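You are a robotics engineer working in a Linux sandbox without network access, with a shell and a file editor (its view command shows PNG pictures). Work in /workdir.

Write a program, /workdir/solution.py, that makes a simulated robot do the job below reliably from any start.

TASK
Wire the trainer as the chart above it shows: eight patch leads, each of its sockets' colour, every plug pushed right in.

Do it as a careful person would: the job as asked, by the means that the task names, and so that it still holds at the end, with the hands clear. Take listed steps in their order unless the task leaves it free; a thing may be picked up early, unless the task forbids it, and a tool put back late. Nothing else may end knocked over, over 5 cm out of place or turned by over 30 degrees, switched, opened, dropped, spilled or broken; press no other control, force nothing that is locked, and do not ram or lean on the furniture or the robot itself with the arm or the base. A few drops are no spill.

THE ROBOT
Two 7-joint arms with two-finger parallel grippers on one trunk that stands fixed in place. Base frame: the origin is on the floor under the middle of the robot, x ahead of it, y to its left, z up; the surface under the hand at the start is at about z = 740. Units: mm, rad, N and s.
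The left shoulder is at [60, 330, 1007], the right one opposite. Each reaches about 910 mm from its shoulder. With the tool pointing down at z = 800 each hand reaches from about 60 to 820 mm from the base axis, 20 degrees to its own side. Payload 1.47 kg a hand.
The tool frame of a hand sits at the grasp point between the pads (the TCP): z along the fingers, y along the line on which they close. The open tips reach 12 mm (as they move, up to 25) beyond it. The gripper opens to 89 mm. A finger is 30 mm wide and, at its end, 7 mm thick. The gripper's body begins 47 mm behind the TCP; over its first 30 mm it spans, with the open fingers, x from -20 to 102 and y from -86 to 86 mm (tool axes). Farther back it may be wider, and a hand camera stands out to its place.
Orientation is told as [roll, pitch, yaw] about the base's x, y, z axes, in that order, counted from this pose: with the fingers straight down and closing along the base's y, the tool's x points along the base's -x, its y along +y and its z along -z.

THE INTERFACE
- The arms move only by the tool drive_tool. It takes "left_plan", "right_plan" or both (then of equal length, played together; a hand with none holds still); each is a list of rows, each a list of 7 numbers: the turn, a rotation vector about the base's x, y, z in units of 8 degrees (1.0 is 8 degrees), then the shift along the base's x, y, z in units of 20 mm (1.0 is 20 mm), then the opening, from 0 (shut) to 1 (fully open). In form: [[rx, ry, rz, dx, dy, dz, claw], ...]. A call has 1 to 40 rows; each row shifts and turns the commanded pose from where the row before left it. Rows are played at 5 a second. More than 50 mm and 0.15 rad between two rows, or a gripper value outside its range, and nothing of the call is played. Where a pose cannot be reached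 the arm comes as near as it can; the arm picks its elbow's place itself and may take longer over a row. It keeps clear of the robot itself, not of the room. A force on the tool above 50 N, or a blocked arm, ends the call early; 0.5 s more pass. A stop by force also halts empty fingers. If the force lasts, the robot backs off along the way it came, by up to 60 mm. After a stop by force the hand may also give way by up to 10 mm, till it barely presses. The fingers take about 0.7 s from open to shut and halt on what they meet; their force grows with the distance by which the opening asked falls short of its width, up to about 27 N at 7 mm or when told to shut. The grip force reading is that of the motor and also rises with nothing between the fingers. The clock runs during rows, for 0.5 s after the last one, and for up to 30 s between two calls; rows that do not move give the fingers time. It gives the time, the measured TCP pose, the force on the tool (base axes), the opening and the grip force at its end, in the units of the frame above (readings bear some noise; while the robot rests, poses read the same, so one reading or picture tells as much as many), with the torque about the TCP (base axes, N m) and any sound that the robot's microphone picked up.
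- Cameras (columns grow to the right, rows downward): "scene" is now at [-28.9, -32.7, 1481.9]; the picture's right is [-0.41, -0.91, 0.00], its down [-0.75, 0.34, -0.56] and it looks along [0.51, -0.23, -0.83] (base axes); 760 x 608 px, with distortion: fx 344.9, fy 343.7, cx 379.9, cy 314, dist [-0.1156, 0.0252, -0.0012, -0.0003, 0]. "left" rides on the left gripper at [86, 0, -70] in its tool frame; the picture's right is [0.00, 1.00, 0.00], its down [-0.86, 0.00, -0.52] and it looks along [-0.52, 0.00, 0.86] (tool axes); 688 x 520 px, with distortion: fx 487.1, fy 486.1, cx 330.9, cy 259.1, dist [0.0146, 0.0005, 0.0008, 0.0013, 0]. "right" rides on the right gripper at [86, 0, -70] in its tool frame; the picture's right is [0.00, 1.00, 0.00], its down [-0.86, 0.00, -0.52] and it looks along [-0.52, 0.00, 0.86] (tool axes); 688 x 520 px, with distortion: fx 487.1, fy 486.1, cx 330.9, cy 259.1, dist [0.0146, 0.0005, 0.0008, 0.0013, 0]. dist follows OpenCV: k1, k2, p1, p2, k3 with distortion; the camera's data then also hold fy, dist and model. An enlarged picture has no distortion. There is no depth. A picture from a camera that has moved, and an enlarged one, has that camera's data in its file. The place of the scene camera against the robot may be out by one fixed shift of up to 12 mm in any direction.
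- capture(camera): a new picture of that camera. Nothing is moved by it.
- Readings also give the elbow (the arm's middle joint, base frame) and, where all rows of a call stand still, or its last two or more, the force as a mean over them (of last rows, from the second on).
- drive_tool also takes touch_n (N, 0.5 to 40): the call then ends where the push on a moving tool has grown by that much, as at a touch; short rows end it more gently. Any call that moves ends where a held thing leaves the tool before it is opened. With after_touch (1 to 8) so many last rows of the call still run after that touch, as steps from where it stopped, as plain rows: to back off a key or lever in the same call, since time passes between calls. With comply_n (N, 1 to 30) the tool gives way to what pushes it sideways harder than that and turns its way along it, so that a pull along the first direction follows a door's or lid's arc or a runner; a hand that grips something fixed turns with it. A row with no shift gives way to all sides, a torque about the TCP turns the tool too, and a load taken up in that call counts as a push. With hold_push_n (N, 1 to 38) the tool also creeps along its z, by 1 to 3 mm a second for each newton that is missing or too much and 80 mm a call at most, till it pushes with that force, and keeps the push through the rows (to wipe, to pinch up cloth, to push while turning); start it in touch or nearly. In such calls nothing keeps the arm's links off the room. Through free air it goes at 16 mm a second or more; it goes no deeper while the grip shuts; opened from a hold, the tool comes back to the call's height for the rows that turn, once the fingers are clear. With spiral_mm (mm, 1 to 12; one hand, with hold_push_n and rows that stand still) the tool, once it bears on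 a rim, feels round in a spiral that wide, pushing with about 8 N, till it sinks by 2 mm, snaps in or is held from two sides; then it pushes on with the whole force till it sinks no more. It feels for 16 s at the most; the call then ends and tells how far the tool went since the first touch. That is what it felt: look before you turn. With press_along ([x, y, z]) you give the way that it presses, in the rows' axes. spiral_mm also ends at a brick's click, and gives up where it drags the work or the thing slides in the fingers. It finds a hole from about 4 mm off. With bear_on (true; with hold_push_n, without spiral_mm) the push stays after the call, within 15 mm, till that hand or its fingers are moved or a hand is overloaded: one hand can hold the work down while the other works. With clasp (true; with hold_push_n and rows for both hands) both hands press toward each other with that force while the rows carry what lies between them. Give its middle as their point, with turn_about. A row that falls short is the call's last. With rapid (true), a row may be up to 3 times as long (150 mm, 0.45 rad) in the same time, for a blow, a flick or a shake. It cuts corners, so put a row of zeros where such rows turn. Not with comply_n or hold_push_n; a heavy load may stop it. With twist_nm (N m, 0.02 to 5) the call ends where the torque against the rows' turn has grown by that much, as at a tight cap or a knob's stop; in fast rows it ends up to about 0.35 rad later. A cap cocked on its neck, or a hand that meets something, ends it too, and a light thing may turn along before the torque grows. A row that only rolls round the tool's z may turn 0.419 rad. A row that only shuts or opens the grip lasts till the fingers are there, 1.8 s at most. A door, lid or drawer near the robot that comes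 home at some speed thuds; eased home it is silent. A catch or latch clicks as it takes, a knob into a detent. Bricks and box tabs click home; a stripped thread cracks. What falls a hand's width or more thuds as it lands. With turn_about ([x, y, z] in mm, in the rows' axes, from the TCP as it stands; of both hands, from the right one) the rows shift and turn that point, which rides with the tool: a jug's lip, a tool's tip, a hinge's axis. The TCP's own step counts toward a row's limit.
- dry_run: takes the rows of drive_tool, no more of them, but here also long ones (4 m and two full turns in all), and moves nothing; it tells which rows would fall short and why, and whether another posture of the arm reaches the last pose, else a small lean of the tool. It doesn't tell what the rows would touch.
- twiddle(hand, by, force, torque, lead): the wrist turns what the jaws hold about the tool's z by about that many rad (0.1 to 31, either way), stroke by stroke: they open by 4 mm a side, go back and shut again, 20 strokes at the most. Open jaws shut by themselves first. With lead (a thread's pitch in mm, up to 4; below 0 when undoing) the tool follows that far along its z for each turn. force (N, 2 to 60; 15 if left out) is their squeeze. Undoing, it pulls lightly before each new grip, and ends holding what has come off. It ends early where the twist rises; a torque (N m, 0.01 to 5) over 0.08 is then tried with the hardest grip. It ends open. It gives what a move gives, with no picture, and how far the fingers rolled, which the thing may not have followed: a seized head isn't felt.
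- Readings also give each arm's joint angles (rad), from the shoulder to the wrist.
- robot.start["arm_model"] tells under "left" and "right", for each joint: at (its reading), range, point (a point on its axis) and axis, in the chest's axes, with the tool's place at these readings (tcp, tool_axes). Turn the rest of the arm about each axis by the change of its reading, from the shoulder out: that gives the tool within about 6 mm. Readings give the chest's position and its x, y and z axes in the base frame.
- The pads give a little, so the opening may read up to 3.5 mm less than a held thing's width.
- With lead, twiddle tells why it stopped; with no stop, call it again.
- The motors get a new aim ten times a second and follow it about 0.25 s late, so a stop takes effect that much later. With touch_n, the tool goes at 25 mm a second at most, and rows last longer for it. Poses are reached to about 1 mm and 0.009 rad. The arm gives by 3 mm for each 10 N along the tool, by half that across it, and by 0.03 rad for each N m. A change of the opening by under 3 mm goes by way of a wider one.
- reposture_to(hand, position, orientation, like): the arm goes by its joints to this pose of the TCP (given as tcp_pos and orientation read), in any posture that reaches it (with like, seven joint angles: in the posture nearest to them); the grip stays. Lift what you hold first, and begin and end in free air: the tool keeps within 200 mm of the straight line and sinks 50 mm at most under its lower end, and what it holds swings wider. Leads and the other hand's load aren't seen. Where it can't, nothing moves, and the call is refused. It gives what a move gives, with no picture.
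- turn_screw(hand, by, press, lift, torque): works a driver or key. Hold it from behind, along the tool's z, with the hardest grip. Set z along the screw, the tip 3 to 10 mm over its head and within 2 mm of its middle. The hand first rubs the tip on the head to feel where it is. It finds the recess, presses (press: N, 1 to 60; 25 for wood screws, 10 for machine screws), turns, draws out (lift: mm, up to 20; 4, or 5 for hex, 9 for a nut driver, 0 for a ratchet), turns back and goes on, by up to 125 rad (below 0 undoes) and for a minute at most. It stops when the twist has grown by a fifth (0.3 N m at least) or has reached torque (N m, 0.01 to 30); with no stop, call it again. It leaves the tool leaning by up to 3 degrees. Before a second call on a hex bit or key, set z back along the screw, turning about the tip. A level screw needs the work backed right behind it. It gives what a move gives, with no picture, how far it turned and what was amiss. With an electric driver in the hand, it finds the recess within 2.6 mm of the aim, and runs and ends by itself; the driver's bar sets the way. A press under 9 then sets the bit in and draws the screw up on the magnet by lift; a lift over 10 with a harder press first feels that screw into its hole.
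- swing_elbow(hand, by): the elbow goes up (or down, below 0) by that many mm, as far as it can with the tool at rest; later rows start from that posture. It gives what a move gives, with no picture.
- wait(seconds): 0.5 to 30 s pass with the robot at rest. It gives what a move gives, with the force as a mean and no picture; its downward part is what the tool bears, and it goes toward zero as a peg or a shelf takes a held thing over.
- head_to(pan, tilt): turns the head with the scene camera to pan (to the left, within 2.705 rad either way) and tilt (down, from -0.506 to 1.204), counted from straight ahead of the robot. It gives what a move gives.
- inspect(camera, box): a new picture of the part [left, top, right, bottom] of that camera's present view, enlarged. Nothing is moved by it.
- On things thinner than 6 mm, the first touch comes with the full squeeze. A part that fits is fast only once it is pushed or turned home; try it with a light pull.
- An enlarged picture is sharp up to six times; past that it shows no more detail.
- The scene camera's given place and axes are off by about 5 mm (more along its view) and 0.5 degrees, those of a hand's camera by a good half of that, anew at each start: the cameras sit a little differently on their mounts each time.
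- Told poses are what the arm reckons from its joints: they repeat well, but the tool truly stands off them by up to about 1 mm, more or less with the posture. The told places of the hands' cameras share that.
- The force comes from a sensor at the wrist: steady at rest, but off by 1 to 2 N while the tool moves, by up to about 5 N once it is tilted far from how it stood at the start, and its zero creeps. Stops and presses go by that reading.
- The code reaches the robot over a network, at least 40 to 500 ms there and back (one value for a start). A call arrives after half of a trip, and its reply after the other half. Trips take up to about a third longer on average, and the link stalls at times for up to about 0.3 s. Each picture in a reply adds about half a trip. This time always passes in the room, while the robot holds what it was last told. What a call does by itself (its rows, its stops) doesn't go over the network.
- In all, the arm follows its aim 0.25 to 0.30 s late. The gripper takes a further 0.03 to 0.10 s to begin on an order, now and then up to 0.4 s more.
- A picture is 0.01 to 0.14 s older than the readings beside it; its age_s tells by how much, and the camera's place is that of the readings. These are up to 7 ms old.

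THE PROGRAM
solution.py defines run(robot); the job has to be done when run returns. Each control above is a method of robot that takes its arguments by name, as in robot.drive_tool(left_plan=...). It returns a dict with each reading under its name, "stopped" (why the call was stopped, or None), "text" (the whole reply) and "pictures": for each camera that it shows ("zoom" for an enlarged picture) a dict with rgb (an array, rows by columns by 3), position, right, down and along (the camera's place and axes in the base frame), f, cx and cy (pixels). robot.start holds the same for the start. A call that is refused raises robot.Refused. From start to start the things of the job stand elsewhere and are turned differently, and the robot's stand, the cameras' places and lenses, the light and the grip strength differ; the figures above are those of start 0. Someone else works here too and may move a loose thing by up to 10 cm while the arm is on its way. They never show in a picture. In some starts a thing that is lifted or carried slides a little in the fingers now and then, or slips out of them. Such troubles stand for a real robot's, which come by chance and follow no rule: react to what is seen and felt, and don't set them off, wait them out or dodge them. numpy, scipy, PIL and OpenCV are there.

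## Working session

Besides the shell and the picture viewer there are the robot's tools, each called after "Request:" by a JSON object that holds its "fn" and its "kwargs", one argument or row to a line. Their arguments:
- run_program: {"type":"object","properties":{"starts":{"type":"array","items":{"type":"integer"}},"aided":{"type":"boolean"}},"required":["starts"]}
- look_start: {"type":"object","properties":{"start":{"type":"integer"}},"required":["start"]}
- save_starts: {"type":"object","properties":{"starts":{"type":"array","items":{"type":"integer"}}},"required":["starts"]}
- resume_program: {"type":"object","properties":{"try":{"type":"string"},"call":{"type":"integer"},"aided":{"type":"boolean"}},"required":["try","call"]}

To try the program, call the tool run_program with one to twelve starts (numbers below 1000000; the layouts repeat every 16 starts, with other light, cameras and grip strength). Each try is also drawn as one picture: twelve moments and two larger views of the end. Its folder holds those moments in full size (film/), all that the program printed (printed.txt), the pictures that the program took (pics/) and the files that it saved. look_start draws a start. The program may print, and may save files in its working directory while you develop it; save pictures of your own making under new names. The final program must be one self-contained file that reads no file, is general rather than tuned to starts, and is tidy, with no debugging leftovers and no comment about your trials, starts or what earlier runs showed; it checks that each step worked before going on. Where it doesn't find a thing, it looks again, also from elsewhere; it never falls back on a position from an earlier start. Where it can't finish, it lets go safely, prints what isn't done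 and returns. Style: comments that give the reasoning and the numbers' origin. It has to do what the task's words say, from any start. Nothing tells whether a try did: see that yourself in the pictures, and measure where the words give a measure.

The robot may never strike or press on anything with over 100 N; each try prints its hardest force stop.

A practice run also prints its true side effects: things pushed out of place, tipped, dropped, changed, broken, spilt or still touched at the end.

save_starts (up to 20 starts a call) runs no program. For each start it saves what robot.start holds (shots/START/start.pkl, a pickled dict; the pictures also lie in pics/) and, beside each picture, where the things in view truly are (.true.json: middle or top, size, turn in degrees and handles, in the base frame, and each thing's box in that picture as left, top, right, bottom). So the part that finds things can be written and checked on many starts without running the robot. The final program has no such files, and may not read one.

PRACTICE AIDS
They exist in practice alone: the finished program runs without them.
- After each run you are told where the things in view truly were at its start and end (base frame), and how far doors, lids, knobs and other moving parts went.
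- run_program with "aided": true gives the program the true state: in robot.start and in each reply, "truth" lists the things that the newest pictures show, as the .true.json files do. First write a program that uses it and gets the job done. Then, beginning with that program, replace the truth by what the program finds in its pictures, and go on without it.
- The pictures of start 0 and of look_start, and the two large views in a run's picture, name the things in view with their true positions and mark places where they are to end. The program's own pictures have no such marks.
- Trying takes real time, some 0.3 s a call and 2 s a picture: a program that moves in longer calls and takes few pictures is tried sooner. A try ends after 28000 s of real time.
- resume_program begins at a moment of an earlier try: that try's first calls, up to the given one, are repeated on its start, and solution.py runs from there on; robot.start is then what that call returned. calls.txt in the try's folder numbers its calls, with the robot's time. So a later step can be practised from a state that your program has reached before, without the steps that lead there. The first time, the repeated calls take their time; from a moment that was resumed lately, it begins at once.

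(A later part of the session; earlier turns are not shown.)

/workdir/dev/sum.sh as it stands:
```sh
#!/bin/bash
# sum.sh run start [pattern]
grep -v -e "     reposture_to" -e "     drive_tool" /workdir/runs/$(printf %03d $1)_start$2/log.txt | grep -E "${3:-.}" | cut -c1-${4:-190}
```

```bash
cd /workdir; for s in 5 12 0; do echo "--- $s"; dev/sum.sh 15 $s "===|SETBACK|lay |move plug|sockets" 135 | sed -e 's/stopped in row.*//' -e 's/  */ /g'; done
```

```text
--- 5
[12 16s 26r] === lead 7 12 None
[15 20s 33r] lay [-126.07 -174.79 6.5 ] 2.7 [-210. -133. 6.5] [-0. -1. 0.] heading [0. 1. 0.]
[43 70s 135r] === lead 3 13 None
[45 73s 140r] lay [ -47.97 -264.19 6.5 ] 5.6 [-210. 49. 6.5] [0. 1. 0.] heading [0. 1. 0.]
[60 108s 204r] SETBACK the yellow plug sits badly in the fingers
[65 120s 223r] === lead 3 13 None
[69 126s 231r] lay [-213.09 65.35 6.5 ] 5.4 [-210. 79. 6.5] [0. 1. 0.] heading [0. 1. 0.]
[97 176s 309r] === lead 5 14 None
[99 180s 314r] lay [-162.15 -223.05 6.5 ] 1.0 [-190. -277. 6.5] [-0. -1. 0.] heading [0.71 0.71 0. ]
[122 221s 378r] === lead 5 14 14
[145 256s 437r] === lead 6 15 None
[147 258s 444r] move plug green [ 107.42 -256.42 6.5 ] to [ -70. -250. 6.5] [-0.56 0.83 0. ] {'slant': 90, 'twist': -15} 2.0
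[160 283s 474r] SETBACK a lead had to be moved first
[161 283s 476r] === lead 6 15 None
[163 286s 481r] lay [ -71.77 -251.22 6.5 ] 3.0 [-190. -319. 6.5] [-0. -1. 0.] heading [0. 1. 0.]
[176 315s 530r] SETBACK the green plug sits badly in the fingers
[182 329s 557r] === lead 6 15 None
[184 336s 568r] lay [-120.11 -155.4 6.5 ] 1.4 [-170. -349. 6.5] [-0. -1. 0.] heading [0.71 0.71 0. ]
[207 377s 640r] === lead 6 15 15
[230 411s 704r] === lead 7 12 12
[252 445s 776r] === lead 2 11 None
[255 450s 785r] lay [-184.71 270.06 6.5 ] 11.0 [-220.87 -89.57 6.5 ] [-0.26 -0.97 0. ] heading [-0. -1. 0.]
[284 508s 872r] === lead 4 10 None
[286 511s 877r] lay [-91.66 230.74 6.5 ] 4.9 [-160.87 263.57 6.5 ] [-0.26 0.97 0. ] heading [ 0.71 -0.71 0. ]
[310 556s 948r] === lead 4 10 10
[334 592s 1005r] === lead 3 13 13
[356 621s 1068r] === lead 0 9 None
[358 623s 1075r] lay [-138.26 144.17 6.5 ] 1.4 [-210. 247. 6.5] [0. 1. 0.] heading [ 0.71 -0.71 0. ]
[385 675s 1156r] === lead 2 11 11
[412 715s 1226r] === lead 1 8 None
[422 731s 1250r] lay [127.69 228.93 6.5 ] 2.0 [-170. 349. 6.5] [0. 1. 0.] heading [-0. -1. 0.]
[439 764s 1310r] SETBACK the blue plug sits badly in the fingers
[445 778s 1344r] === lead 1 8 None
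[447 781s 1354r] lay [-162.53 168.59 6.5 ] 1.7 [-180.87 347.57 6.5 ] [-0.26 0.97 0. ] heading [-0. -1. 0.]
[485 849s 1480r] === lead 1 8 8
[491 855s 1490r] move plug blue [-173. 200.19 6.5 ] to [-180.87 347.57 6.5 ] [-0.26 0.97 0. ] {'slant': 105, 'twist': 0} 3
[504 876s 1519r] SETBACK the free plug had to be moved first
[505 876s 1521r] === lead 1 8 8
[508 881s 1528r] move plug blue [-125.34 260.03 6.5 ] to [-170. 349. 6.5] [0. 1. 0.] {'slant': 105, 'twist': 0} 5.76393334222
[519 898s 1550r] SETBACK the free plug had to be moved first
[520 898s 1551r] === lead 1 8 8
[542 929s 1598r] === lead 0 9 9
[566 962s 1650r] sockets 0:0.99 1:0.99 2:0.99 3:0.97 4:0.11 5:0.98 6:0.98 7:0.99 8:0.99 9:0.99 10:1.00 11:1.00 12:0.98 13:1.00 14:1.00 
[566 962s 1650r] === lead 4 10 10
[572 968s 1660r] lay again 1.8 [-210. 205. 6.5] [0. 1. 0.]
[576 977s 1673r] SETBACK the left hand was stopped: 
[579 980s 1680r] === lead 4 10 10
[585 986s 1690r] lay again 1.5 [-210. 205. 6.5] [0. 1. 0.]
[590 999s 1704r] SETBACK the left hand was stopped: 
[593 1003s 1712r] === lead 4 10 10
[601 1014s 1729r] lay again 1.5 [-210. 205. 6.5] [0. 1. 0.]
[607 1029s 1746r] SETBACK the left hand was stopped: 
[610 1032s 1753r] === lead 4 10 10
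[618 1044s 1768r] lay again 1.4 [-210. 205. 6.5] [0. 1. 0.]
[625 1059s 1787r] SETBACK the left hand was stopped: 
[628 1062s 1793r] === lead 4 10 10
[635 1072s 1809r] lay again 1.8 [-210. 205. 6.5] [0. 1. 0.]
[641 1086s 1826r] SETBACK the left hand was stopped: 
[644 1089s 1833r] === lead 4 10 10
[651 1099s 1847r] lay again 1.5 [-210. -79. 6.5] [-0. -1. 0.]
[657 1114s 1864r] SETBACK the left hand was stopped: 
[660 1117s 1871r] === lead 4 10 10
[668 1130s 1887r] lay again 1.6 [-190. 235. 6.5] [0. 1. 0.]
[673 1142s 1902r] SETBACK the left hand was stopped: 
[676 1145s 1909r] === lead 4 10 10
[683 1154s 1921r] lay again 1.4 [-210. 205. 6.5] [0. 1. 0.]
[688 1167s 1937r] SETBACK the left hand was stopped: 
[691 1170s 1944r] === lead 4 10 10
[698 1180s 1959r] lay again 1.8 [-210. 205. 6.5] [0. 1. 0.]
[704 1194s 1978r] SETBACK the left hand was stopped: 
[707 1198s 1984r] === lead 4 10 10
[715 1209s 2000r] lay again 1.6 [-210. 205. 6.5] [0. 1. 0.]
[721 1223s 2016r] SETBACK the left hand was stopped: 
[727 1232s 2029r] sockets 0:0.99 1:1.00 2:0.48 3:1.00 5:1.00 6:1.00 7:0.99 8:1.00 9:0.82 10:1.00 11:1.00 12:1.00 13:1.00 14:1.00 15:1.0
--- 12
[12 23s 29r] === lead 7 12 None
[15 27s 40r] lay [-177.22 -164.38 6.5 ] 5.4 [-210. 91. 6.5] [0. 1. 0.] heading [0. 1. 0.]
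[45 83s 147r] === lead 3 13 None
[47 86s 153r] lay [-113.36 -169.16 6.5 ] 2.1 [-210. -205. 6.5] [-0. -1. 0.] heading [0.71 0.71 0. ]
[73 137s 234r] === lead 5 14 None
[75 140s 239r] lay [ 12.82 -200.14 6.5 ] 3.6 [-180.87 -305.57 6.5 ] [-0.26 -0.97 0. ] heading [0. 1. 0.]
[86 169s 281r] SETBACK the right hand can't be turned with the lead in it
[87 173s 287r] SETBACK the right hand fell short of its pose
[91 178s 293r] === lead 5 14 None
[93 183s 300r] lay [ -78.06 -278.52 6.5 ] 8.3 [-210. -307. 6.5] [-0. -1. 0.] heading [0. 1. 0.]
[104 210s 333r] SETBACK the right hand can't be turned with the lead in it
[109 218s 350r] === lead 5 14 None
[112 224s 360r] lay [-146.72 -292.79 6.5 ] 8.0 [-150. 97. 6.5] [0. 1. 0.] heading [0.71 0.71 0. ]
[133 266s 437r] === lead 5 14 14
[155 296s 491r] === lead 6 15 None
[157 298s 495r] lay [-218.55 -7.74 6.5 ] 1.2 [-190. -319. 6.5] [-0. -1. 0.] heading [0.71 0.71 0. ]
[183 344s 570r] === lead 6 15 15
[206 380s 625r] === lead 7 12 12
[208 381s 629r] move plug green [-215.83 102.75 6.5 ] to [-210. -163. 6.5] [-0. -1. 0.] {'slant': 90, 'twist': 0} 0.0
[219 405s 666r] SETBACK the free plug had to be moved first
[220 405s 668r] === lead 7 12 12
[243 437s 723r] === lead 2 11 None
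[248 450s 734r] lay [-184.45 163.33 6.5 ] 1.0 [-210. 163. 6.5] [0. 1. 0.] heading [ 0.71 -0.71 0. ]
[279 502s 808r] === lead 4 10 None
[281 506s 814r] lay [-28.62 210.11 6.5 ] 3.6 [-180.87 263.57 6.5 ] [-0.26 0.97 0. ] heading [-0. -1. 0.]
[304 558s 900r] === lead 4 10 10
[306 561s 905r] move plug yellow [-145.73 235.08 6.5 ] to [-170. 265. 6.5] [0. 1. 0.] {'slant': 90, 'twist': 0} 0.0
[314 572s 918r] SETBACK the fingers came down on something
[317 575s 924r] === lead 4 10 10
[319 579s 929r] move plug yellow [-145.91 234.84 6.5 ] to [-180.87 263.57 6.5 ] [-0.26 0.97 0. ] {'slant': 90, 'twist': 0} 0
[327 590s 943r] SETBACK the fingers came down on something
[330 594s 947r] === lead 4 10 10
[332 597s 953r] move plug yellow [-145.76 234.72 6.5 ] to [-170. 265. 6.5] [0. 1. 0.] {'slant': 90, 'twist': 0} 0.0
[340 610s 966r] SETBACK the fingers came down on something
[343 613s 969r] === lead 4 10 10
[345 617s 975r] move plug yellow [-145.71 234.69 6.5 ] to [-170. 265. 6.5] [0. 1. 0.] {'slant': 90, 'twist': 0} 0.0
[353 629s 990r] SETBACK the fingers came down on something
[356 632s 994r] === lead 4 10 10
[358 636s 1001r] lay again 0.9 [-170. 265. 6.5] [0. 1. 0.]
[384 687s 1094r] SETBACK the left hand was stopped: 
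[388 692s 1101r] === lead 4 10 None
[404 730s 1149r] SETBACK no yellow lead could be taken
[405 730s 1151r] === lead 4 10 None
[420 765s 1202r] SETBACK no yellow lead could be taken
[421 765s 1204r] === lead 4 10 None
[436 799s 1248r] SETBACK no yellow lead could be taken
[437 799s 1250r] === lead 4 10 None
[452 831s 1295r] SETBACK no yellow lead could be taken
[453 831s 1296r] === lead 4 10 None
[468 862s 1340r] SETBACK no yellow lead could be taken
[469 862s 1341r] === lead 3 13 13
[492 901s 1423r] === lead 0 9 None
[496 911s 1440r] lay [-120.2 228.57 6.5 ] 3.5 [-190. 277. 6.5] [0. 1. 0.] heading [-0. -1. 0.]
[528 967s 1533r] === lead 2 11 11
[549 998s 1581r] === lead 1 8 None
[559 1014s 1603r] move plug blue [186.64 221.08 6.5 ] to [-70. 280. 6.5] [ 0.53 -0.85 0. ] {'slant': 60, 'twist': 0} 0.87465549
[570 1034s 1629r] SETBACK a lead had to be moved first
[571 1034s 1630r] === lead 1 8 None
[573 1038s 1637r] lay [-89.33 273.6 6.5 ] 3.8 [-210. 289. 6.5] [0. 1. 0.] heading [-0. -1. 0.]
[599 1085s 1710r] === lead 1 8 8
[605 1091s 1721r] move plug blue [-136.81 243.62 6.5 ] to [-210. 289. 6.5] [0. 1. 0.] {'slant': 105, 'twist': 0} 0.0
[613 1102s 1733r] SETBACK the fingers came down on something
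[616 1105s 1738r] === lead 1 8 8
[618 1108s 1743r] move plug blue [-136.96 244.49 6.5 ] to [-210. 289. 6.5] [0. 1. 0.] {'slant': 105, 'twist': 0} 0.0
[626 1118s 1756r] SETBACK the fingers came down on something
[629 1122s 1760r] === lead 1 8 8
[631 1124s 1764r] move plug blue [-136.7 244.37 6.5 ] to [-210. 289. 6.5] [0. 1. 0.] {'slant': 105, 'twist': 0} 0.0
[639 1135s 1777r] SETBACK the fingers came down on something
[642 1138s 1782r] === lead 1 8 8
[644 1141s 1787r] move plug blue [-136.95 244.06 6.5 ] to [-210. 289. 6.5] [0. 1. 0.] {'slant': 105, 'twist': 0} 0.0
[652 1153s 1800r] SETBACK the fingers came down on something
[655 1156s 1805r] === lead 1 8 8
[657 1159s 1810r] lay again 1.0 [-210. 289. 6.5] [0. 1. 0.]
[683 1208s 1885r] SETBACK the free blue plug couldn't be taken as it lay
[684 1208s 1886r] === lead 1 8 8
[707 1244s 1938r] === lead 0 9 9
[709 1246s 1941r] move plug red [-114.8 255.88 6.5 ] to [-190. 277. 6.5] [0. 1. 0.] {'slant': 75, 'twist': 0} 0.0
[720 1263s 1962r] SETBACK the free plug had to be moved first
[721 1263s 1963r] === lead 0 9 9
[746 1299s 2019r] sockets 0:1.00 1:1.00 2:0.75 3:1.00 5:1.00 6:1.00 7:1.00 8:0.83 9:0.95 11:1.00 12:1.00 13:0.84 14:1.00 15:1.00
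--- 0
[13 26s 32r] === lead 7 12 None
[17 37s 45r] lay [-194.71 -125.57 6.5 ] 3.6 [-210. 121. 6.5] [-0. 1. 0.] heading [-0. 1. 0.]
[43 95s 155r] === lead 3 13 None
[45 98s 160r] lay [-148.41 -142.2 6.5 ] 5.4 [-170. -175. 6.5] [ 0. -1. 0.] heading [-0. 1. 0.]
[69 148s 232r] === lead 5 14 None
[71 151s 238r] lay [-189.5 -231.3 6.5] 1.5 [-170. -307. 6.5] [ 0. -1. 0.] heading [-0. 1. 0.]
[93 196s 303r] === lead 5 14 14
[116 234s 355r] === lead 6 15 None
[118 237s 360r] lay [ 18.54 -272.38 6.5 ] 1.5 [-190. -319. 6.5] [ 0. -1. 0.] heading [-0. 1. 0.]
[141 288s 445r] === lead 6 15 15
[164 327s 503r] === lead 7 12 12
[166 330s 507r] move plug green [-192.66 136.01 6.5 ] to [-210. 151. 6.5] [-0. 1. 0.] {'slant': 90, 'twist': 0} 0.228230262
[178 352s 528r] SETBACK the free plug had to be moved first
[179 352s 530r] === lead 7 12 12
[205 400s 608r] === lead 2 11 None
[209 411s 620r] lay [ -2.54 238.89 6.5 ] 2.0 [-210. 163. 6.5] [-0. 1. 0.] heading [ 0. -1. 0.]
[243 482s 730r] === lead 4 10 None
[245 486s 736r] move plug yellow [-164.26 222.59 6.5 ] to [-70. 250. 6.5] [ 0.04 -1. 0. ] {'slant': 90, 'twist': 0} 0.06094
[260 514s 776r] SETBACK a lead had to be moved first
[261 514s 777r] === lead 4 10 None
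[263 522s 788r] lay [-131.27 228.88 6.5 ] 4.4 [-210. 265. 6.5] [-0. 1. 0.] heading [ 0. -1. 0.]
[289 577s 870r] === lead 4 10 10
[311 620s 934r] === lead 3 13 13
[311 620s 937r] lay again 3.5 [-190. -265. 6.5] [ 0. -1. 0.]
[317 638s 959r] SETBACK the right hand was stopped: 
[320 641s 969r] === lead 3 13 13
[326 649s 985r] lay again 3.1 [-190. -235. 6.5] [ 0. -1. 0.]
[332 668s 1009r] SETBACK the right hand was stopped: 
[335 672s 1019r] === lead 3 13 13
[338 679s 1027r] move plug yellow [-120.1 -202.48 6.5 ] to [-210. -205. 6.5] [ 0. -1. 0.] {'slant': 105, 'twist': 0} 0.0
[351 703s 1062r] SETBACK the free plug had to be moved first
[352 703s 1064r] === lead 3 13 13
[356 712s 1074r] SETBACK the right arm was stopped: stopped (right hand): the force on the tool passed its limit at 50 N (the readings 
[359 715s 1080r] === lead 3 13 13
[371 738s 1124r] SETBACK the fingers came down on something
[374 742s 1135r] === lead 3 13 13
[376 746s 1142r] move plug yellow [-217.73 -197.83 6.5 ] to [-210. -205. 6.5] [ 0. -1. 0.] {'slant': 90, 'twist': 0} 0.1585673
[389 770s 1176r] SETBACK the free plug had to be moved first
[390 770s 1177r] === lead 3 13 13
[394 778s 1187r] move plug yellow [-217.86 -204.76 6.5 ] to [-210. -205. 6.5] [ 0. -1. 0.] {'slant': 90, 'twist': 0} 0.1978357
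[407 801s 1218r] SETBACK the free plug had to be moved first
[408 801s 1220r] === lead 3 13 13
[412 808s 1228r] move plug yellow [-217.65 -205.05 6.5 ] to [-210. -205. 6.5] [ 0. -1. 0.] {'slant': 90, 'twist': 0} 0.1290655
[425 830s 1259r] SETBACK the free plug had to be moved first
[426 830s 1261r] === lead 3 13 13
[430 838s 1270r] move plug yellow [-216.83 -203.44 6.5 ] to [-210. -205. 6.5] [ 0. -1. 0.] {'slant': 90, 'twist': 0} 0.3198234
[443 862s 1303r] SETBACK the free plug had to be moved first
[444 862s 1304r] === lead 3 13 13
[448 871s 1314r] move plug yellow [-217.02 -205.4 6.5 ] to [-210. -205. 6.5] [ 0. -1. 0.] {'slant': 90, 'twist': 0} 0.6327022
[461 894s 1348r] SETBACK the free plug had to be moved first
[462 894s 1350r] === lead 0 9 None
[467 908s 1365r] move plug red [-110.45 169.26 6.5 ] to [-190. 190. 6.5] [-0.35 -0.94 0. ] {'slant': 90, 'twist': 0} 0.0
[475 925s 1385r] SETBACK the fingers came down on something
[478 929s 1390r] === lead 0 9 None
[480 935s 1399r] move plug red [-90.97 150.29 6.5 ] to [-190. 190. 6.5] [-0.12 -0.99 0. ] {'slant': 90, 'twist': 0} 0.0
[488 952s 1417r] SETBACK the fingers came down on something
[491 955s 1422r] === lead 0 9 None
[493 963s 1432r] move plug red [-111.34 168.59 6.5 ] to [-190. 190. 6.5] [-0.35 -0.94 0. ] {'slant': 90, 'twist': 0} 0.0
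[501 979s 1450r] SETBACK the fingers came down on something
[504 983s 1455r] === lead 0 9 None
[506 989s 1463r] move plug red [-91.33 149.73 6.5 ] to [-190. 190. 6.5] [-0.14 -0.99 0. ] {'slant': 90, 'twist': 0} 0.0
[514 1005s 1481r] SETBACK the fingers came down on something
[517 1009s 1485r] === lead 0 9 None
[519 1016s 1494r] move plug red [-91.56 150.46 6.5 ] to [-190. 190. 6.5] [-0.14 -0.99 0. ] {'slant': 90, 'twist': 0} 0.0
[527 1033s 1510r] SETBACK the fingers came down on something
[530 1037s 1514r] === lead 0 9 None
[532 1044s 1523r] move plug red [-110.93 167.4 6.5 ] to [-190. 190. 6.5] [-0.36 -0.93 0. ] {'slant': 90, 'twist': 0} 0.0
[540 1062s 1541r] SETBACK the fingers came down on something
[543 1066s 1546r] === lead 0 9 None
[553 1086s 1566r] SETBACK no red lead could be taken
[554 1086s 1568r] === lead 0 9 None
[564 1102s 1587r] SETBACK no red lead could be taken
[565 1102s 1588r] === lead 0 9 None
[575 1118s 1608r] SETBACK no red lead could be taken
[576 1118s 1610r] === lead 0 9 None
[586 1133s 1629r] SETBACK no red lead could be taken
[587 1133s 1630r] === lead 2 11 11
[609 1172s 1681r] === lead 1 8 None
[619 1187s 1699r] SETBACK no blue lead could be taken
[620 1187s 1701r] === lead 1 8 None
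[630 1203s 1718r] SETBACK no blue lead could be taken
[631 1203s 1720r] === lead 1 8 None
[641 1219s 1739r] SETBACK no blue lead could be taken
[642 1219s 1741r] === lead 1 8 None
[652 1236s 1761r] SETBACK no blue lead could be taken
[653 1236s 1763r] === lead 1 8 None
[663 1250s 1780r] SETBACK no blue lead could be taken
[664 1250s 1782r] === lead 1 8 None
[674 1268s 1802r] SETBACK no blue lead could be taken
[675 1268s 1804r] === lead 1 8 None
[685 1283s 1823r] SETBACK no blue lead could be taken
[686 1283s 1826r] === lead 1 8 None
[697 1305s 1852r] SETBACK no blue lead could be taken
[698 1305s 1856r] === lead 1 8 None
[709 1330s 1880r] SETBACK no blue lead could be taken
[710 1330s 1881r] === lead 1 8 None
[720 1346s 1899r] SETBACK no blue lead could be taken
[725 1358s 1911r] sockets 2:0.98 4:1.00 5:0.86 6:1.00 7:1.00 10:0.97 11:1.00 12:1.00 13:0.90 14:1.00 15:1.00
```

```bash
cd /workdir && wc -l src/*.py dev/*.py && cat build.sh
```

```text
   114 src/10_geometry.py
   137 src/20_arm.py
   143 src/30_camera.py
   141 src/40_trainer.py
   193 src/45_plugs.py
   279 src/50_rig.py
   193 src/55_plans.py
   768 src/60_job.py
    53 dev/base0.py
    32 dev/devlib.py
    24 dev/e1.py
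     1 dev/e10.py
    35 dev/e2.py
    36 dev/e3.py
    47 dev/e4.py
    23 dev/e5.py
    15 dev/e6.py
     8 dev/e7.py
    32 dev/e8.py
    30 dev/e9.py
     3 dev/ed.py
    14 dev/feas.py
    14 dev/feas2.py
    15 dev/feas3.py
    21 dev/ins.py
    31 dev/kin0.py
    43 dev/lanes.py
     9 dev/mt.py
    22 dev/off.py
    15 dev/push.py
    12 dev/pv.py
    14 dev/undef.py
  2517 total
#!/bin/bash
# build.sh [extra files]: dev build with logging
cd /workdir; cat src/*.py dev/devlib.py "$@" > solution.py
```

```bash
cd /workdir && cat src/60_job.py | sed -n 1,420p
```

```text
# How a lead is handled on the way to its first socket: the arm's plan, the poses that lift the lead,
# carry it over and lay its free plug down, and that plug as it is to lie.
Laying = namedtuple("Laying", "cost plan lift over lay free")


class Lead:
    """One line of the chart."""

    def __init__(self, upper, lower, colour):
        self.upper, self.lower, self.colour = upper, lower, colour
        self.free = None        # its plug on the bench, as last seen or as it was laid
        self.setbacks = 0

    def covers(self, socket):
        """Once finished, a lead hangs in a loop over the lower row, as far as one column beyond its
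        upper socket. A plug put in there afterwards would pinch the cord."""
        return min(self.lower, self.upper + 7) <= socket <= max(self.lower, self.upper + 9)


class Job:
    """Each lead is lifted by one plug, which goes into the lower socket; on the way there its other
    plug is laid in front of the trainer, from where it is later taken to the upper socket. So one
    hand is enough for a lead, and the two take turns."""

    def __init__(self, robot):
        self.rig = Rig(robot)
        self.litter = Litter()
        self.colours, self.leads = [None] * 16, []
        self.plugged = set()        # sockets that have their plug
        self.begun = []             # leads in the order in which they were laid out
        self.failed = []            # plugs as they lay when a try to take them failed
        self.held = None            # the plug last gripped, in the tool's axes
        self.near = {}              # hand: the bench frame as its camera last saw it from close by
        self.trouble = None         # the last setback

    @property
    def bench(self):
        return self.rig.bench

    def anchor(self, lead):
        """The socket of a lead that has just one plug in, else None."""
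        ends = self.plugged & {lead.upper, lead.lower}
        return ends.pop() if len(ends) == 1 else None

    def waiting(self, colour=None):
        return [lead for lead in self.begun if self.anchor(lead) is not None and colour in (None, lead.colour)]

    def owned(self, plug):
        return any(plug.matches(lead.free) for lead in self.waiting())

    def set_plugged(self, sockets):
        """A cord arcs out of its plug, and a finished lead's loop stands about 85 mm off the face."""
        self.plugged = sockets
        spheres = [(SOCKETS[s] + 60 * FACE_N, 40) for s in sockets] + [
            ((SOCKETS[lead.upper] + SOCKETS[lead.lower]) / 2 + [-85, 0, 25], 60)
            for lead in self.leads if {lead.upper, lead.lower} <= sockets]
        self.rig.cords = np.array([[*self.bench.point(centre), radius] for centre, radius in spheres]).reshape(-1, 4)

    # ---- finding the trainer and reading the chart ----

    def wide_views(self):
        """Pictures in which to seek the trainer, from more and more places."""
        rig = self.rig
        view = View(rig.robot.start["pictures"]["scene"])
        middle = [*view.size * 0.25, *view.size * 0.75]
        yield view
        yield rig.zoom(middle)
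        for hand in HANDS:
            yield rig.look(hand)
        for hand in HANDS:
            # The hands start high over the bench, and may be what hides it.
            rig.drive(hand, [shifted(rig.pose(hand), [-30, 130 * SIDE[hand], 20])])
            yield rig.look(hand)
        yield rig.zoom(middle)
        for tilt in (0.9, 0.6):
            for pan in (0.0, 0.45, -0.45, 0.9, -0.9):
                rig.call("head_to", pan=pan, tilt=tilt)
                yield rig.zoom(middle)

    def note_colours(self, view, bench):
        self.colours = [new or old for old, new in zip(self.colours, socket_colours(view, bench))]

    def find_bench(self):
        """Find the trainer roughly, then to a millimetre with a hand's camera."""
        rig = self.rig
        rough = next((b for b in (find_trainer(v, BENCH_Z) for v in self.wide_views()) if b), None)
        if rough is None:
            raise Setback("the trainer isn't in sight")
        rig.bench = Bench([*rough.origin[:2], BENCH_Z], rough.yaw)
        first = HANDS[int(rough.origin[1] < 0)]
        for (distance, aside), hand in itertools.product(((420, 30), (470, 70)), (first, OTHER[first])):
            self.begin(hand)
            view = rig.look_at(hand, self.bench.point([-60, aside * SIDE[hand], 50]), distance, (30, 15, 45), 40)
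            bench = view and find_trainer(view, BENCH_Z)
            if bench:
                self.note_colours(view, bench)
                rig.bench = refit_bench(bench, [(view, ring_pixels(view, bench, self.colours))])
                self.litter.note(view, self.bench, ())
                DEV_log("bench", self.bench.origin, np.degrees(self.bench.yaw))  # DEV
                return
        raise Setback("no hand's camera could make out the sockets")

    def scene_view(self, corners):
        """An enlarged picture of these bench-frame points, with the head turned to them."""
        rig, corners = self.rig, self.bench.point(corners)
        way = corners.mean(0) - View(rig.robot.start["pictures"]["scene"]).eye
        rig.call("head_to", pan=float(np.arctan2(way[1], way[0])),
                 tilt=float(min(1.2, np.arctan2(-way[2], np.hypot(*way[:2])))))
        view = View(rig.picture("scene"))
        uv = view.project(corners)
        return rig.zoom([*np.maximum(uv.min(0) - 8, 0), *np.minimum(uv.max(0) + 8, view.size)])

    def learn_chart(self):
        for hand in HANDS:
            self.park(hand)
        corners = [(x, y, z) for x, z in ((BOX_FRONT, 20), (BENCH_BACK, 440)) for y in (-CHART_SIDE, CHART_SIDE)]
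        for hand in (None,) + HANDS:
            if hand is None:
                view = self.scene_view(corners)
                # The scene camera's place is too uncertain to go by the bench frame of the hands.
                bench = find_trainer(view, BENCH_Z) or self.bench
            else:
                self.begin(hand)
                view = self.rig.look_at(hand, self.bench.point(CHART_FOOT + 90 * CHART_UP), 500, (60, 50, 70))
                bench = self.bench
            if view:
                self.note_colours(view, bench)
                self.leads = [Lead(upper, lower, self.colours[lower]) for upper, lower in read_chart(view, bench, self.colours)]
                if self.leads:
                    return
        raise Setback("the chart can't be read")

    # ---- taking turns ----

    def park(self, hand):
        """Put a hand high up at its own side, out of the other one's way and out of the picture."""
        if hand not in self.rig.parked and self.rig.reach(hand, [
                ((self.bench.point([x, y * SIDE[hand], 350]), TOOL_DOWN), (560 - y) / 80 + abs(x + 150) / 150)
                for x in (-60, -150, -260) for y in (560, 490, 420)]):
            self.rig.parked.add(hand)

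    def begin(self, hand):
        self.park(OTHER[hand])
        self.rig.parked.discard(hand)

    def at_work(self):
        """The hands, the one that is out first."""
        return sorted(HANDS, key=lambda h: h in self.rig.parked)

    def go(self, hand, poses, speed=150.0, **options):
        """Drive through the poses, and make sure that the tool got there."""
        rig = self.rig
        if not rig.drive(hand, poses, speed, **options):
            raise Setback("the %s hand was stopped: %s" % (hand, rig.now["stopped"]))
        position, axes = rig.pose(hand)
        if np.linalg.norm(position - poses[-1][0]) > 6 or angle_between(axes, poses[-1][1]) > 0.06:
            raise Setback("the %s hand fell short of its pose" % hand)

    def holding(self, hand):
        """A plug's 13 mm read as about 12 between the pads."""
        return self.rig.claw[hand] == 0 and self.rig.width(hand) > 9

    def check_hold(self, hand):
        if not self.holding(hand):
            raise Setback("the %s plug slipped out of the fingers" % self.held.colour)

    # ---- plugs on the bench ----

    def survey(self, hand, spot, distance=440, **options):
        """Look at a part of the bench. Returns the picture and the plugs that lie there."""
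        view = self.rig.look_at(hand, self.bench.point([*spot, 0]), distance, **options)
        found = self.litter.note(view, self.bench, self.plugged) if view else []
        DEV_log("survey", np.round(spot), " ".join("%s(%d,%d) %.2f c%d" % (p.colour[0], *self.bench.local(p.face)[:2], p.outline, p.crowding) for p in found))  # DEV
        return view, found

    def hand_room(self, pose):
        """How far the gripper and its camera stay from the plugs that are in, and their cords' first stretch."""
        centres, radii = map(np.array, zip(*Arm.HAND_BALLS))
        plugs = self.bench.point(SOCKETS[list(self.plugged), None] + np.outer([20, 40, 60], FACE_N)).reshape(-1, 1, 3)
        return (np.linalg.norm(pose[0] + centres @ pose[1].T - plugs, axis=2) - radii).min(initial=np.inf)

    def plan_taking(self, hand, plug, onward=lambda grasp: [], **style):
        """A plan from over a lying plug, round it, and on through the poses onward(grasp)."""
        grasp = grasp_pose(plug, self.bench, **style)
        if min(self.hand_room(shifted(grasp, height * UP)) for height in (0, 35, 70)) < 12:
            return Plan.none(hand)
        return self.rig.plan(hand, [hover_pose(grasp), grasp, *onward(grasp)])

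    def failures(self, plug):
        return sum(plug.matches(p, 8) for p in self.failed)

    def look_closely(self, hand, plug):
        """A lying plug as seen from just over it. Its own cord may stand up between it and the camera;
        a step to the side then uncovers it, and the earlier picture tells what really lies against it."""
        rig, hover, best, crowding = self.rig, self.rig.aim[hand], None, np.inf
        for aside in (0, 14, -14):
            if aside:
                self.go(hand, [shifted(hover, aside * hover[1][:, 1] + 10 * UP)], 80)
            view = rig.look(hand)
            for seen in self.litter.note(view, self.bench, self.plugged):
                if seen.matches(plug, 18):
                    best = seen if best is None or seen.outline > best.outline else best
                    crowding = min(crowding, seen.crowding, plug.crowding if seen.matches(plug, 4) else np.inf)
                    DEV_log("close look", seen.face - plug.face, seen.outline, "crowding", round(seen.crowding))  # DEV
            if best and best.outline > 0.6 and crowding < CROWDED:
                break
        if best:
            best.crowding = crowding
        elif coloured(view, plug, [plug.colour]) < 0.9:
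            raise Setback("the %s plug isn't where it was" % plug.colour)
        return best or plug

    def take(self, plug, plan, crowd_limit, **style):
        """Pick up a lying plug."""
        rig, hand = self.rig, plan.hand
        self.begin(hand)
        self.failed.append(plug)
        opening = OPEN + 0.6 * abs(style.get("twist", 0))
        if abs(rig.width(hand) - opening) > 3:
            rig.grip(hand, opening)
        if not rig.travel(hand, plan.first, plan.costs):
            raise Setback("no way to the %s plug" % plug.colour)
        plug = self.look_closely(hand, plug)
        if plug.crowding > crowd_limit:
            raise Setback("another lead lies against the %s plug" % plug.colour)
        grasp = grasp_pose(plug, self.bench, **style)
        # Straight down, so that the camera doesn't shove the plug along by its cord.
        # The last stretch, a little more than the height of two plugs, is felt for.
        self.go(hand, [shifted(grasp, 75 * UP), shifted(grasp, 28 * UP)], 110)
        if rig.drive(hand, [shifted(grasp, 8 * UP)], 25, touch_n=4.0):
            rig.drive(hand, [shifted(grasp, -5 * UP)], 15, touch_n=2.0)
        DEV_log("touch", rig.pose(hand)[0] - grasp[0])  # DEV
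        if rig.pose(hand)[0][2] - grasp[0][2] > 5.5:
            raise Setback("the fingers came down on something")
        rig.look(hand)  # DEV
        rig.grip(hand, 0)
        # On the cone they would close further, and on a plug and a cord less far.
        if not 11.2 < rig.width(hand) < 14:
            rig.grip(hand, opening)
            raise Setback("the fingers didn't close on the %s plug alone" % plug.colour)
        self.failed.pop()
        self.held = usual_hold(plug.colour, style.get("slant", SLANT))

    def lanes(self, lead, socket, litter):
        """Where a lead's free plug may be laid while the other is in this socket, as (cost, plug),
        best first: on bare bench in front of the trainer and along it, pointing away from the socket."""
        bench, room, same, options = self.bench, litter.room(), litter.room([lead.colour]), {}
        kin = [other.free.face for other in self.waiting(lead.colour) if other is not lead]
        # A lead that has to wait lies farthest out, and on no other lead.
        waits = any(lead.covers(s) for s in set(range(8, 16)) - self.plugged - {lead.lower})
        for x, toward, lean, far in itertools.product((-150, -170, -190, -210), (1, -1), (0, 15), (70, 100, 130, 160)):
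            pin = turn(UP, toward * lean) @ [0, toward, 0]
            tail = np.array([x, SOCKETS[socket, 1] + toward * far, BODY_R])
            plug = Plug(lead.colour, bench.point(tail + PLUG_LEN * pin), bench.way(pin))
            body, dragged = (litter.index(bench, plug.at(np.arange(a, b, 8))) for a, b in ((-16, 70), (-PIN_LEN - DRAG, -16)))
            cord = bench.point(np.linspace(tail, [-110, SOCKETS[socket, 1], 0], 20))
            covered = sum(np.linalg.norm(cord - p.at(GRIP_BEHIND), axis=1).min() < 30 for p in litter.plugs)
            cost = (max(0, 42 - room[body].min()) / 5 + max(0, 20 - room[dragged].min()) / 12
                    + max(0, 60 - same[body].min()) / 30 + sum(max(0, 100 - np.linalg.norm(plug.face - p)) / 25 for p in kin)
                    + max(0, 60 - self.hand_room(grasp_pose(plug, bench))) / 15
                    + max(0, BENCH_FRONT + 40 - (tail + (PLUG_LEN + PIN_LEN + DRAG) * pin)[0]) / 15
                    # At 205 mm from tail to tail the cord has too little slack to curl up behind the plug.
                    + abs(np.linalg.norm(tail - SOCKETS[socket] - PLUG_LEN * FACE_N) - 205) / 22
                    + ((x + 210) / 40 + max(0, 15 - room[litter.index(bench, cord)].min()) / 15 + 1.5 * covered
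                       if waits else abs(x + 180) / 60))
            options.setdefault((toward, far, x < -180), []).append((cost, plug))
        # Of lanes that are much the same to the arm, only the best is kept.
        return sorted((min(alike, key=lambda o: o[0]) for alike in options.values()), key=lambda o: o[0])

    def places(self, hand, plug, least):
        """Where a loose plug may be moved to, as (cost, plug): at a hand's side of the trainer, at least
        so far from where it lies, clear of other leads and pointing away from that side."""
        bench, room, found = self.bench, self.litter.room(), []
        for x, y, swing in itertools.product(range(-190, -60, 30), range(40, 400, 30), (0, -20, 20, -45, 45, -90, 90, 135, -135, 180)):
            place = Plug(plug.colour, bench.point([x, y * SIDE[hand], BODY_R]), turn(UP, swing) @ plug.pin)
            away = np.linalg.norm(place.face - plug.face)
            if (x < -125 or y > 230) and away >= least and bench.local(place.at(PLUG_LEN))[0] > BENCH_FRONT + 40:
                clear = room[self.litter.index(bench, place.at(np.arange(-10, 50, 10)))].min()
                found.append((away / 120 + max(0, 40 - clear) / 5 + 2 * (1 + bench.way([0, SIDE[hand], 0]) @ place.pin), place))
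        return found

    @staticmethod
    def least_turned(places, pin):
        """The places in order, for a plug that now points along `pin`."""
        pin = unit(pin * [1, 1, 0])
        return [p for _, p in sorted(places, key=lambda o: o[0] + np.arccos(np.clip(o[1].pin @ pin, -1, 1)))]

    def put_down(self, hand, grasp):
        """Lower the held plug from just over this pose, let it go and back off."""
        rig = self.rig
        rig.drive(hand, [shifted(grasp, -3 * UP)], 20, touch_n=2.0)
        rig.grip(hand, OPEN)
        self.go(hand, [shifted(rig.aim[hand], 60 * UP), hover_pose(grasp)], 120)

    def move_plug(self, hand, plug, places, usable):
        """Take a plug by any grip that reaches it, and lay it at the best of the places at which
        usable(place) holds. Returns it as it was laid, or None if there is no way."""
        # Upright fingers keep the camera well off the cord.
        styles = sorted((abs(slant - 85) / 30 + abs(twist) / 12, slant, twist)
                        for slant in (60, 75, 90, 105, 120) for twist in (0, -15, 15, -30, 30))
        styles = list(itertools.islice((dict(slant=s, twist=t) for _, s, t in styles
                                        if self.plan_taking(hand, plug, slant=s, twist=t).cost < 7), 4))
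        places = filter(usable, self.least_turned(places, plug.pin)[:24]) if styles else ()
        for place, style in ((p, s) for p in itertools.islice(places, 4) for s in styles):
            # Closing fingers turn the plug square to themselves, so the twist isn't put down with it.
            target = grasp_pose(place, self.bench, style["slant"])

            def onward(grasp):
                return [shifted(grasp, 60 * UP), shifted(target, 60 * UP), shifted(target, 16 * UP)]

            plan = self.plan_taking(hand, plug, onward, **style)
            if plan.cost < 7:
                DEV_log("move plug", plug.colour, self.bench.local(plug.face), "to", self.bench.local(place.face), place.pin, style, plan.cost)  # DEV
                self.take(plug, plan, np.inf, **style)
                self.go(hand, onward(self.rig.aim[hand]), 120)
                self.put_down(hand, target)
                return place
        return None

    def set_aside(self, hand, lead):
        """Lay the held plug on the bench, in front of the trainer."""
        rig, bench, anchor = self.rig, self.bench, self.anchor(lead)
        pose = rig.pose(hand)
        x, _, z = bench.local(pose[0])
        clear = [shifted(pose, bench.way(30 * FACE_N)), shifted(pose, bench.way([min(-20, -170 - x), 0, max(20, 180 - z)]))]
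        lanes = self.lanes(lead, lead.lower if anchor is None else anchor, self.litter)
        for place in self.least_turned(lanes, pose[1] @ self.held.pin + 2 * pose[1][:, 2]):
            for slant in (SLANT, 75):
                target = grasp_pose(place, bench, slant)
                poses = clear + [shifted(target, 80 * UP), shifted(target, 28 * UP)]
                if rig.can_drive(hand, poses):
                    lead.free = place
                    self.go(hand, poses, 100)
                    self.put_down(hand, target)
                    return
        # The hand can't be turned to lay it flat: it lets go as low as it gets.
        lead.free = Plug(lead.colour, clear[-1][0], pose[1] @ self.held.pin)
        self.go(hand, clear, 100)
        rig.drive(hand, [shifted(clear[-1], -bench.local(clear[-1][0])[2] * UP)], 25, touch_n=3.0)
        rig.grip(hand, OPEN)

    # ---- sockets ----

    def way_in(self, socket, hand):
        """The best way for a hand into a socket, between the plugs already there, or None."""
        held, liked = usual_hold(None), (35 if socket < 8 else 80)
        options = []
        for azimuth in (90, 80, 70, 55, 47, 40, 33, 25, 15, 0, -20, -38, -75):
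            way = WayIn(self.bench, hand, socket, azimuth * SIDE[hand])
            room = way.room(self.plugged - {socket})
            if room > (2.5 if socket < 8 else -1):
                options.append((abs(azimuth - liked) / 20 + max(0, 8 - room) / 4, way))
        best = (np.inf, None)
        for cost, way in sorted(options, key=lambda o: o[0]):
            if cost < best[0]:
                way.plan = self.rig.plan(hand, [way.entry(), *way.in_and_out(held)], keep=30)
                best = min(best, (cost + way.plan.cost, way), key=lambda o: o[0])
        DEV_log("way in", socket, hand, round(best[0], 1), best[1] and best[1].azimuth)  # DEV
        return best[1] if best[0] < 9 else None

    def ways_in(self, socket, first):
        ways = [way for way in (self.way_in(socket, hand) for hand in (first, OTHER[first])) if way]
        if not ways:
            raise Setback("neither hand can get at socket %d" % socket)
        return ways

    def line_up(self, way):
        """From the standoff, measure the socket and how the plug sits in the fingers."""
        rig, hand = self.rig, way.hand
        bench, held = self.near.get(hand, self.bench), None
        free = [s for s in range(16) if s not in self.plugged and np.linalg.norm(SOCKETS[s] - SOCKETS[way.socket]) < 130]
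        # The lead's own cord may hide the socket; a step to the side uncovers it.
        for aside in (0, 13, -13):
            self.go(hand, [way.standoff(self.held, aside)], 80)
            self.check_hold(hand)
            view = rig.look(hand)
            held = held or gripped_plug(view, rig.pose(hand), usual_hold(self.held.colour))
            rings = ring_pixels(view, bench, self.colours, free)
            if rings:
                bench = self.near[hand] = refit_bench(bench, [(view, rings)], free_yaw=False)
            way.hole = bench.point(SOCKETS[way.socket])
            if way.socket in rings:
                way.hole = view.on_plane(rings[way.socket], way.hole, way.out)[0]
            DEV_log("rings", list(rings), "bench", bench.origin - self.bench.origin, "hole", way.hole - bench.point(SOCKETS[way.socket]))  # DEV
            if held and (way.socket in rings or len(rings) > 3):
                break
        if held is None or not 48 < slant_of(held) < 76 or not rig.can_drive(hand, way.in_and_out(held)):
            raise Setback("the %s plug sits badly in the fingers" % self.held.colour)
        self.held = held

    def tip(self, way):
        """The held pin's tip from the socket's mouth: how deep in, how far back, how far aside."""
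        position, axes = self.rig.pose(way.hand)
        return np.array([-way.out, way.back, way.aside]) @ (position + axes @ self.held.at(-PIN_LEN) - way.hole)

    def probe(self, way, hops):
        """Feel for the socket at each of the offsets in turn. Returns the one at which the pin went in.
        The pin is lifted between tries, since sliding it over the face turns the plug in the fingers."""
        rig, hand, clear = self.rig, way.hand, 9.0
        for hop in hops:
            self.go(hand, [way.pose(self.held, clear, *hop)], 60)
            before = self.tip(way)  # DEV
            # A pin that misses stops dead at the face; one that is in slides on with 2 to 3 N.
            rig.drive(hand, [way.pose(self.held, -9, *hop)], 9, touch_n=6.0)
            DEV_log("probe", hop, "from", before, "to", self.tip(way), "F", np.array([-way.out, way.back, way.aside]) @ rig.force(hand))  # DEV
            self.check_hold(hand)
            if self.tip(way)[0] > 5:
                return hop
            clear = 4.5 - self.tip(way)[0]
            self.go(hand, [way.pose(self.held, clear, *hop)], 40)
        return None

    def seat(self, way, hop):
        """Push a plug whose pin has found the socket right in, and let go.

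        The last 5 mm take about 10 N and end with a snap. But the arm yields sideways as it pushes,
        which may wedge the pin, and the fingers slide along the plug till their corners meet the
        face, 6 mm on. Then they let go, take a fresh hold further back and push again."""
        rig, hand = self.rig, way.hand
        for push in (20.0, 24.0, 26.0, 28.0, 30.0):
```

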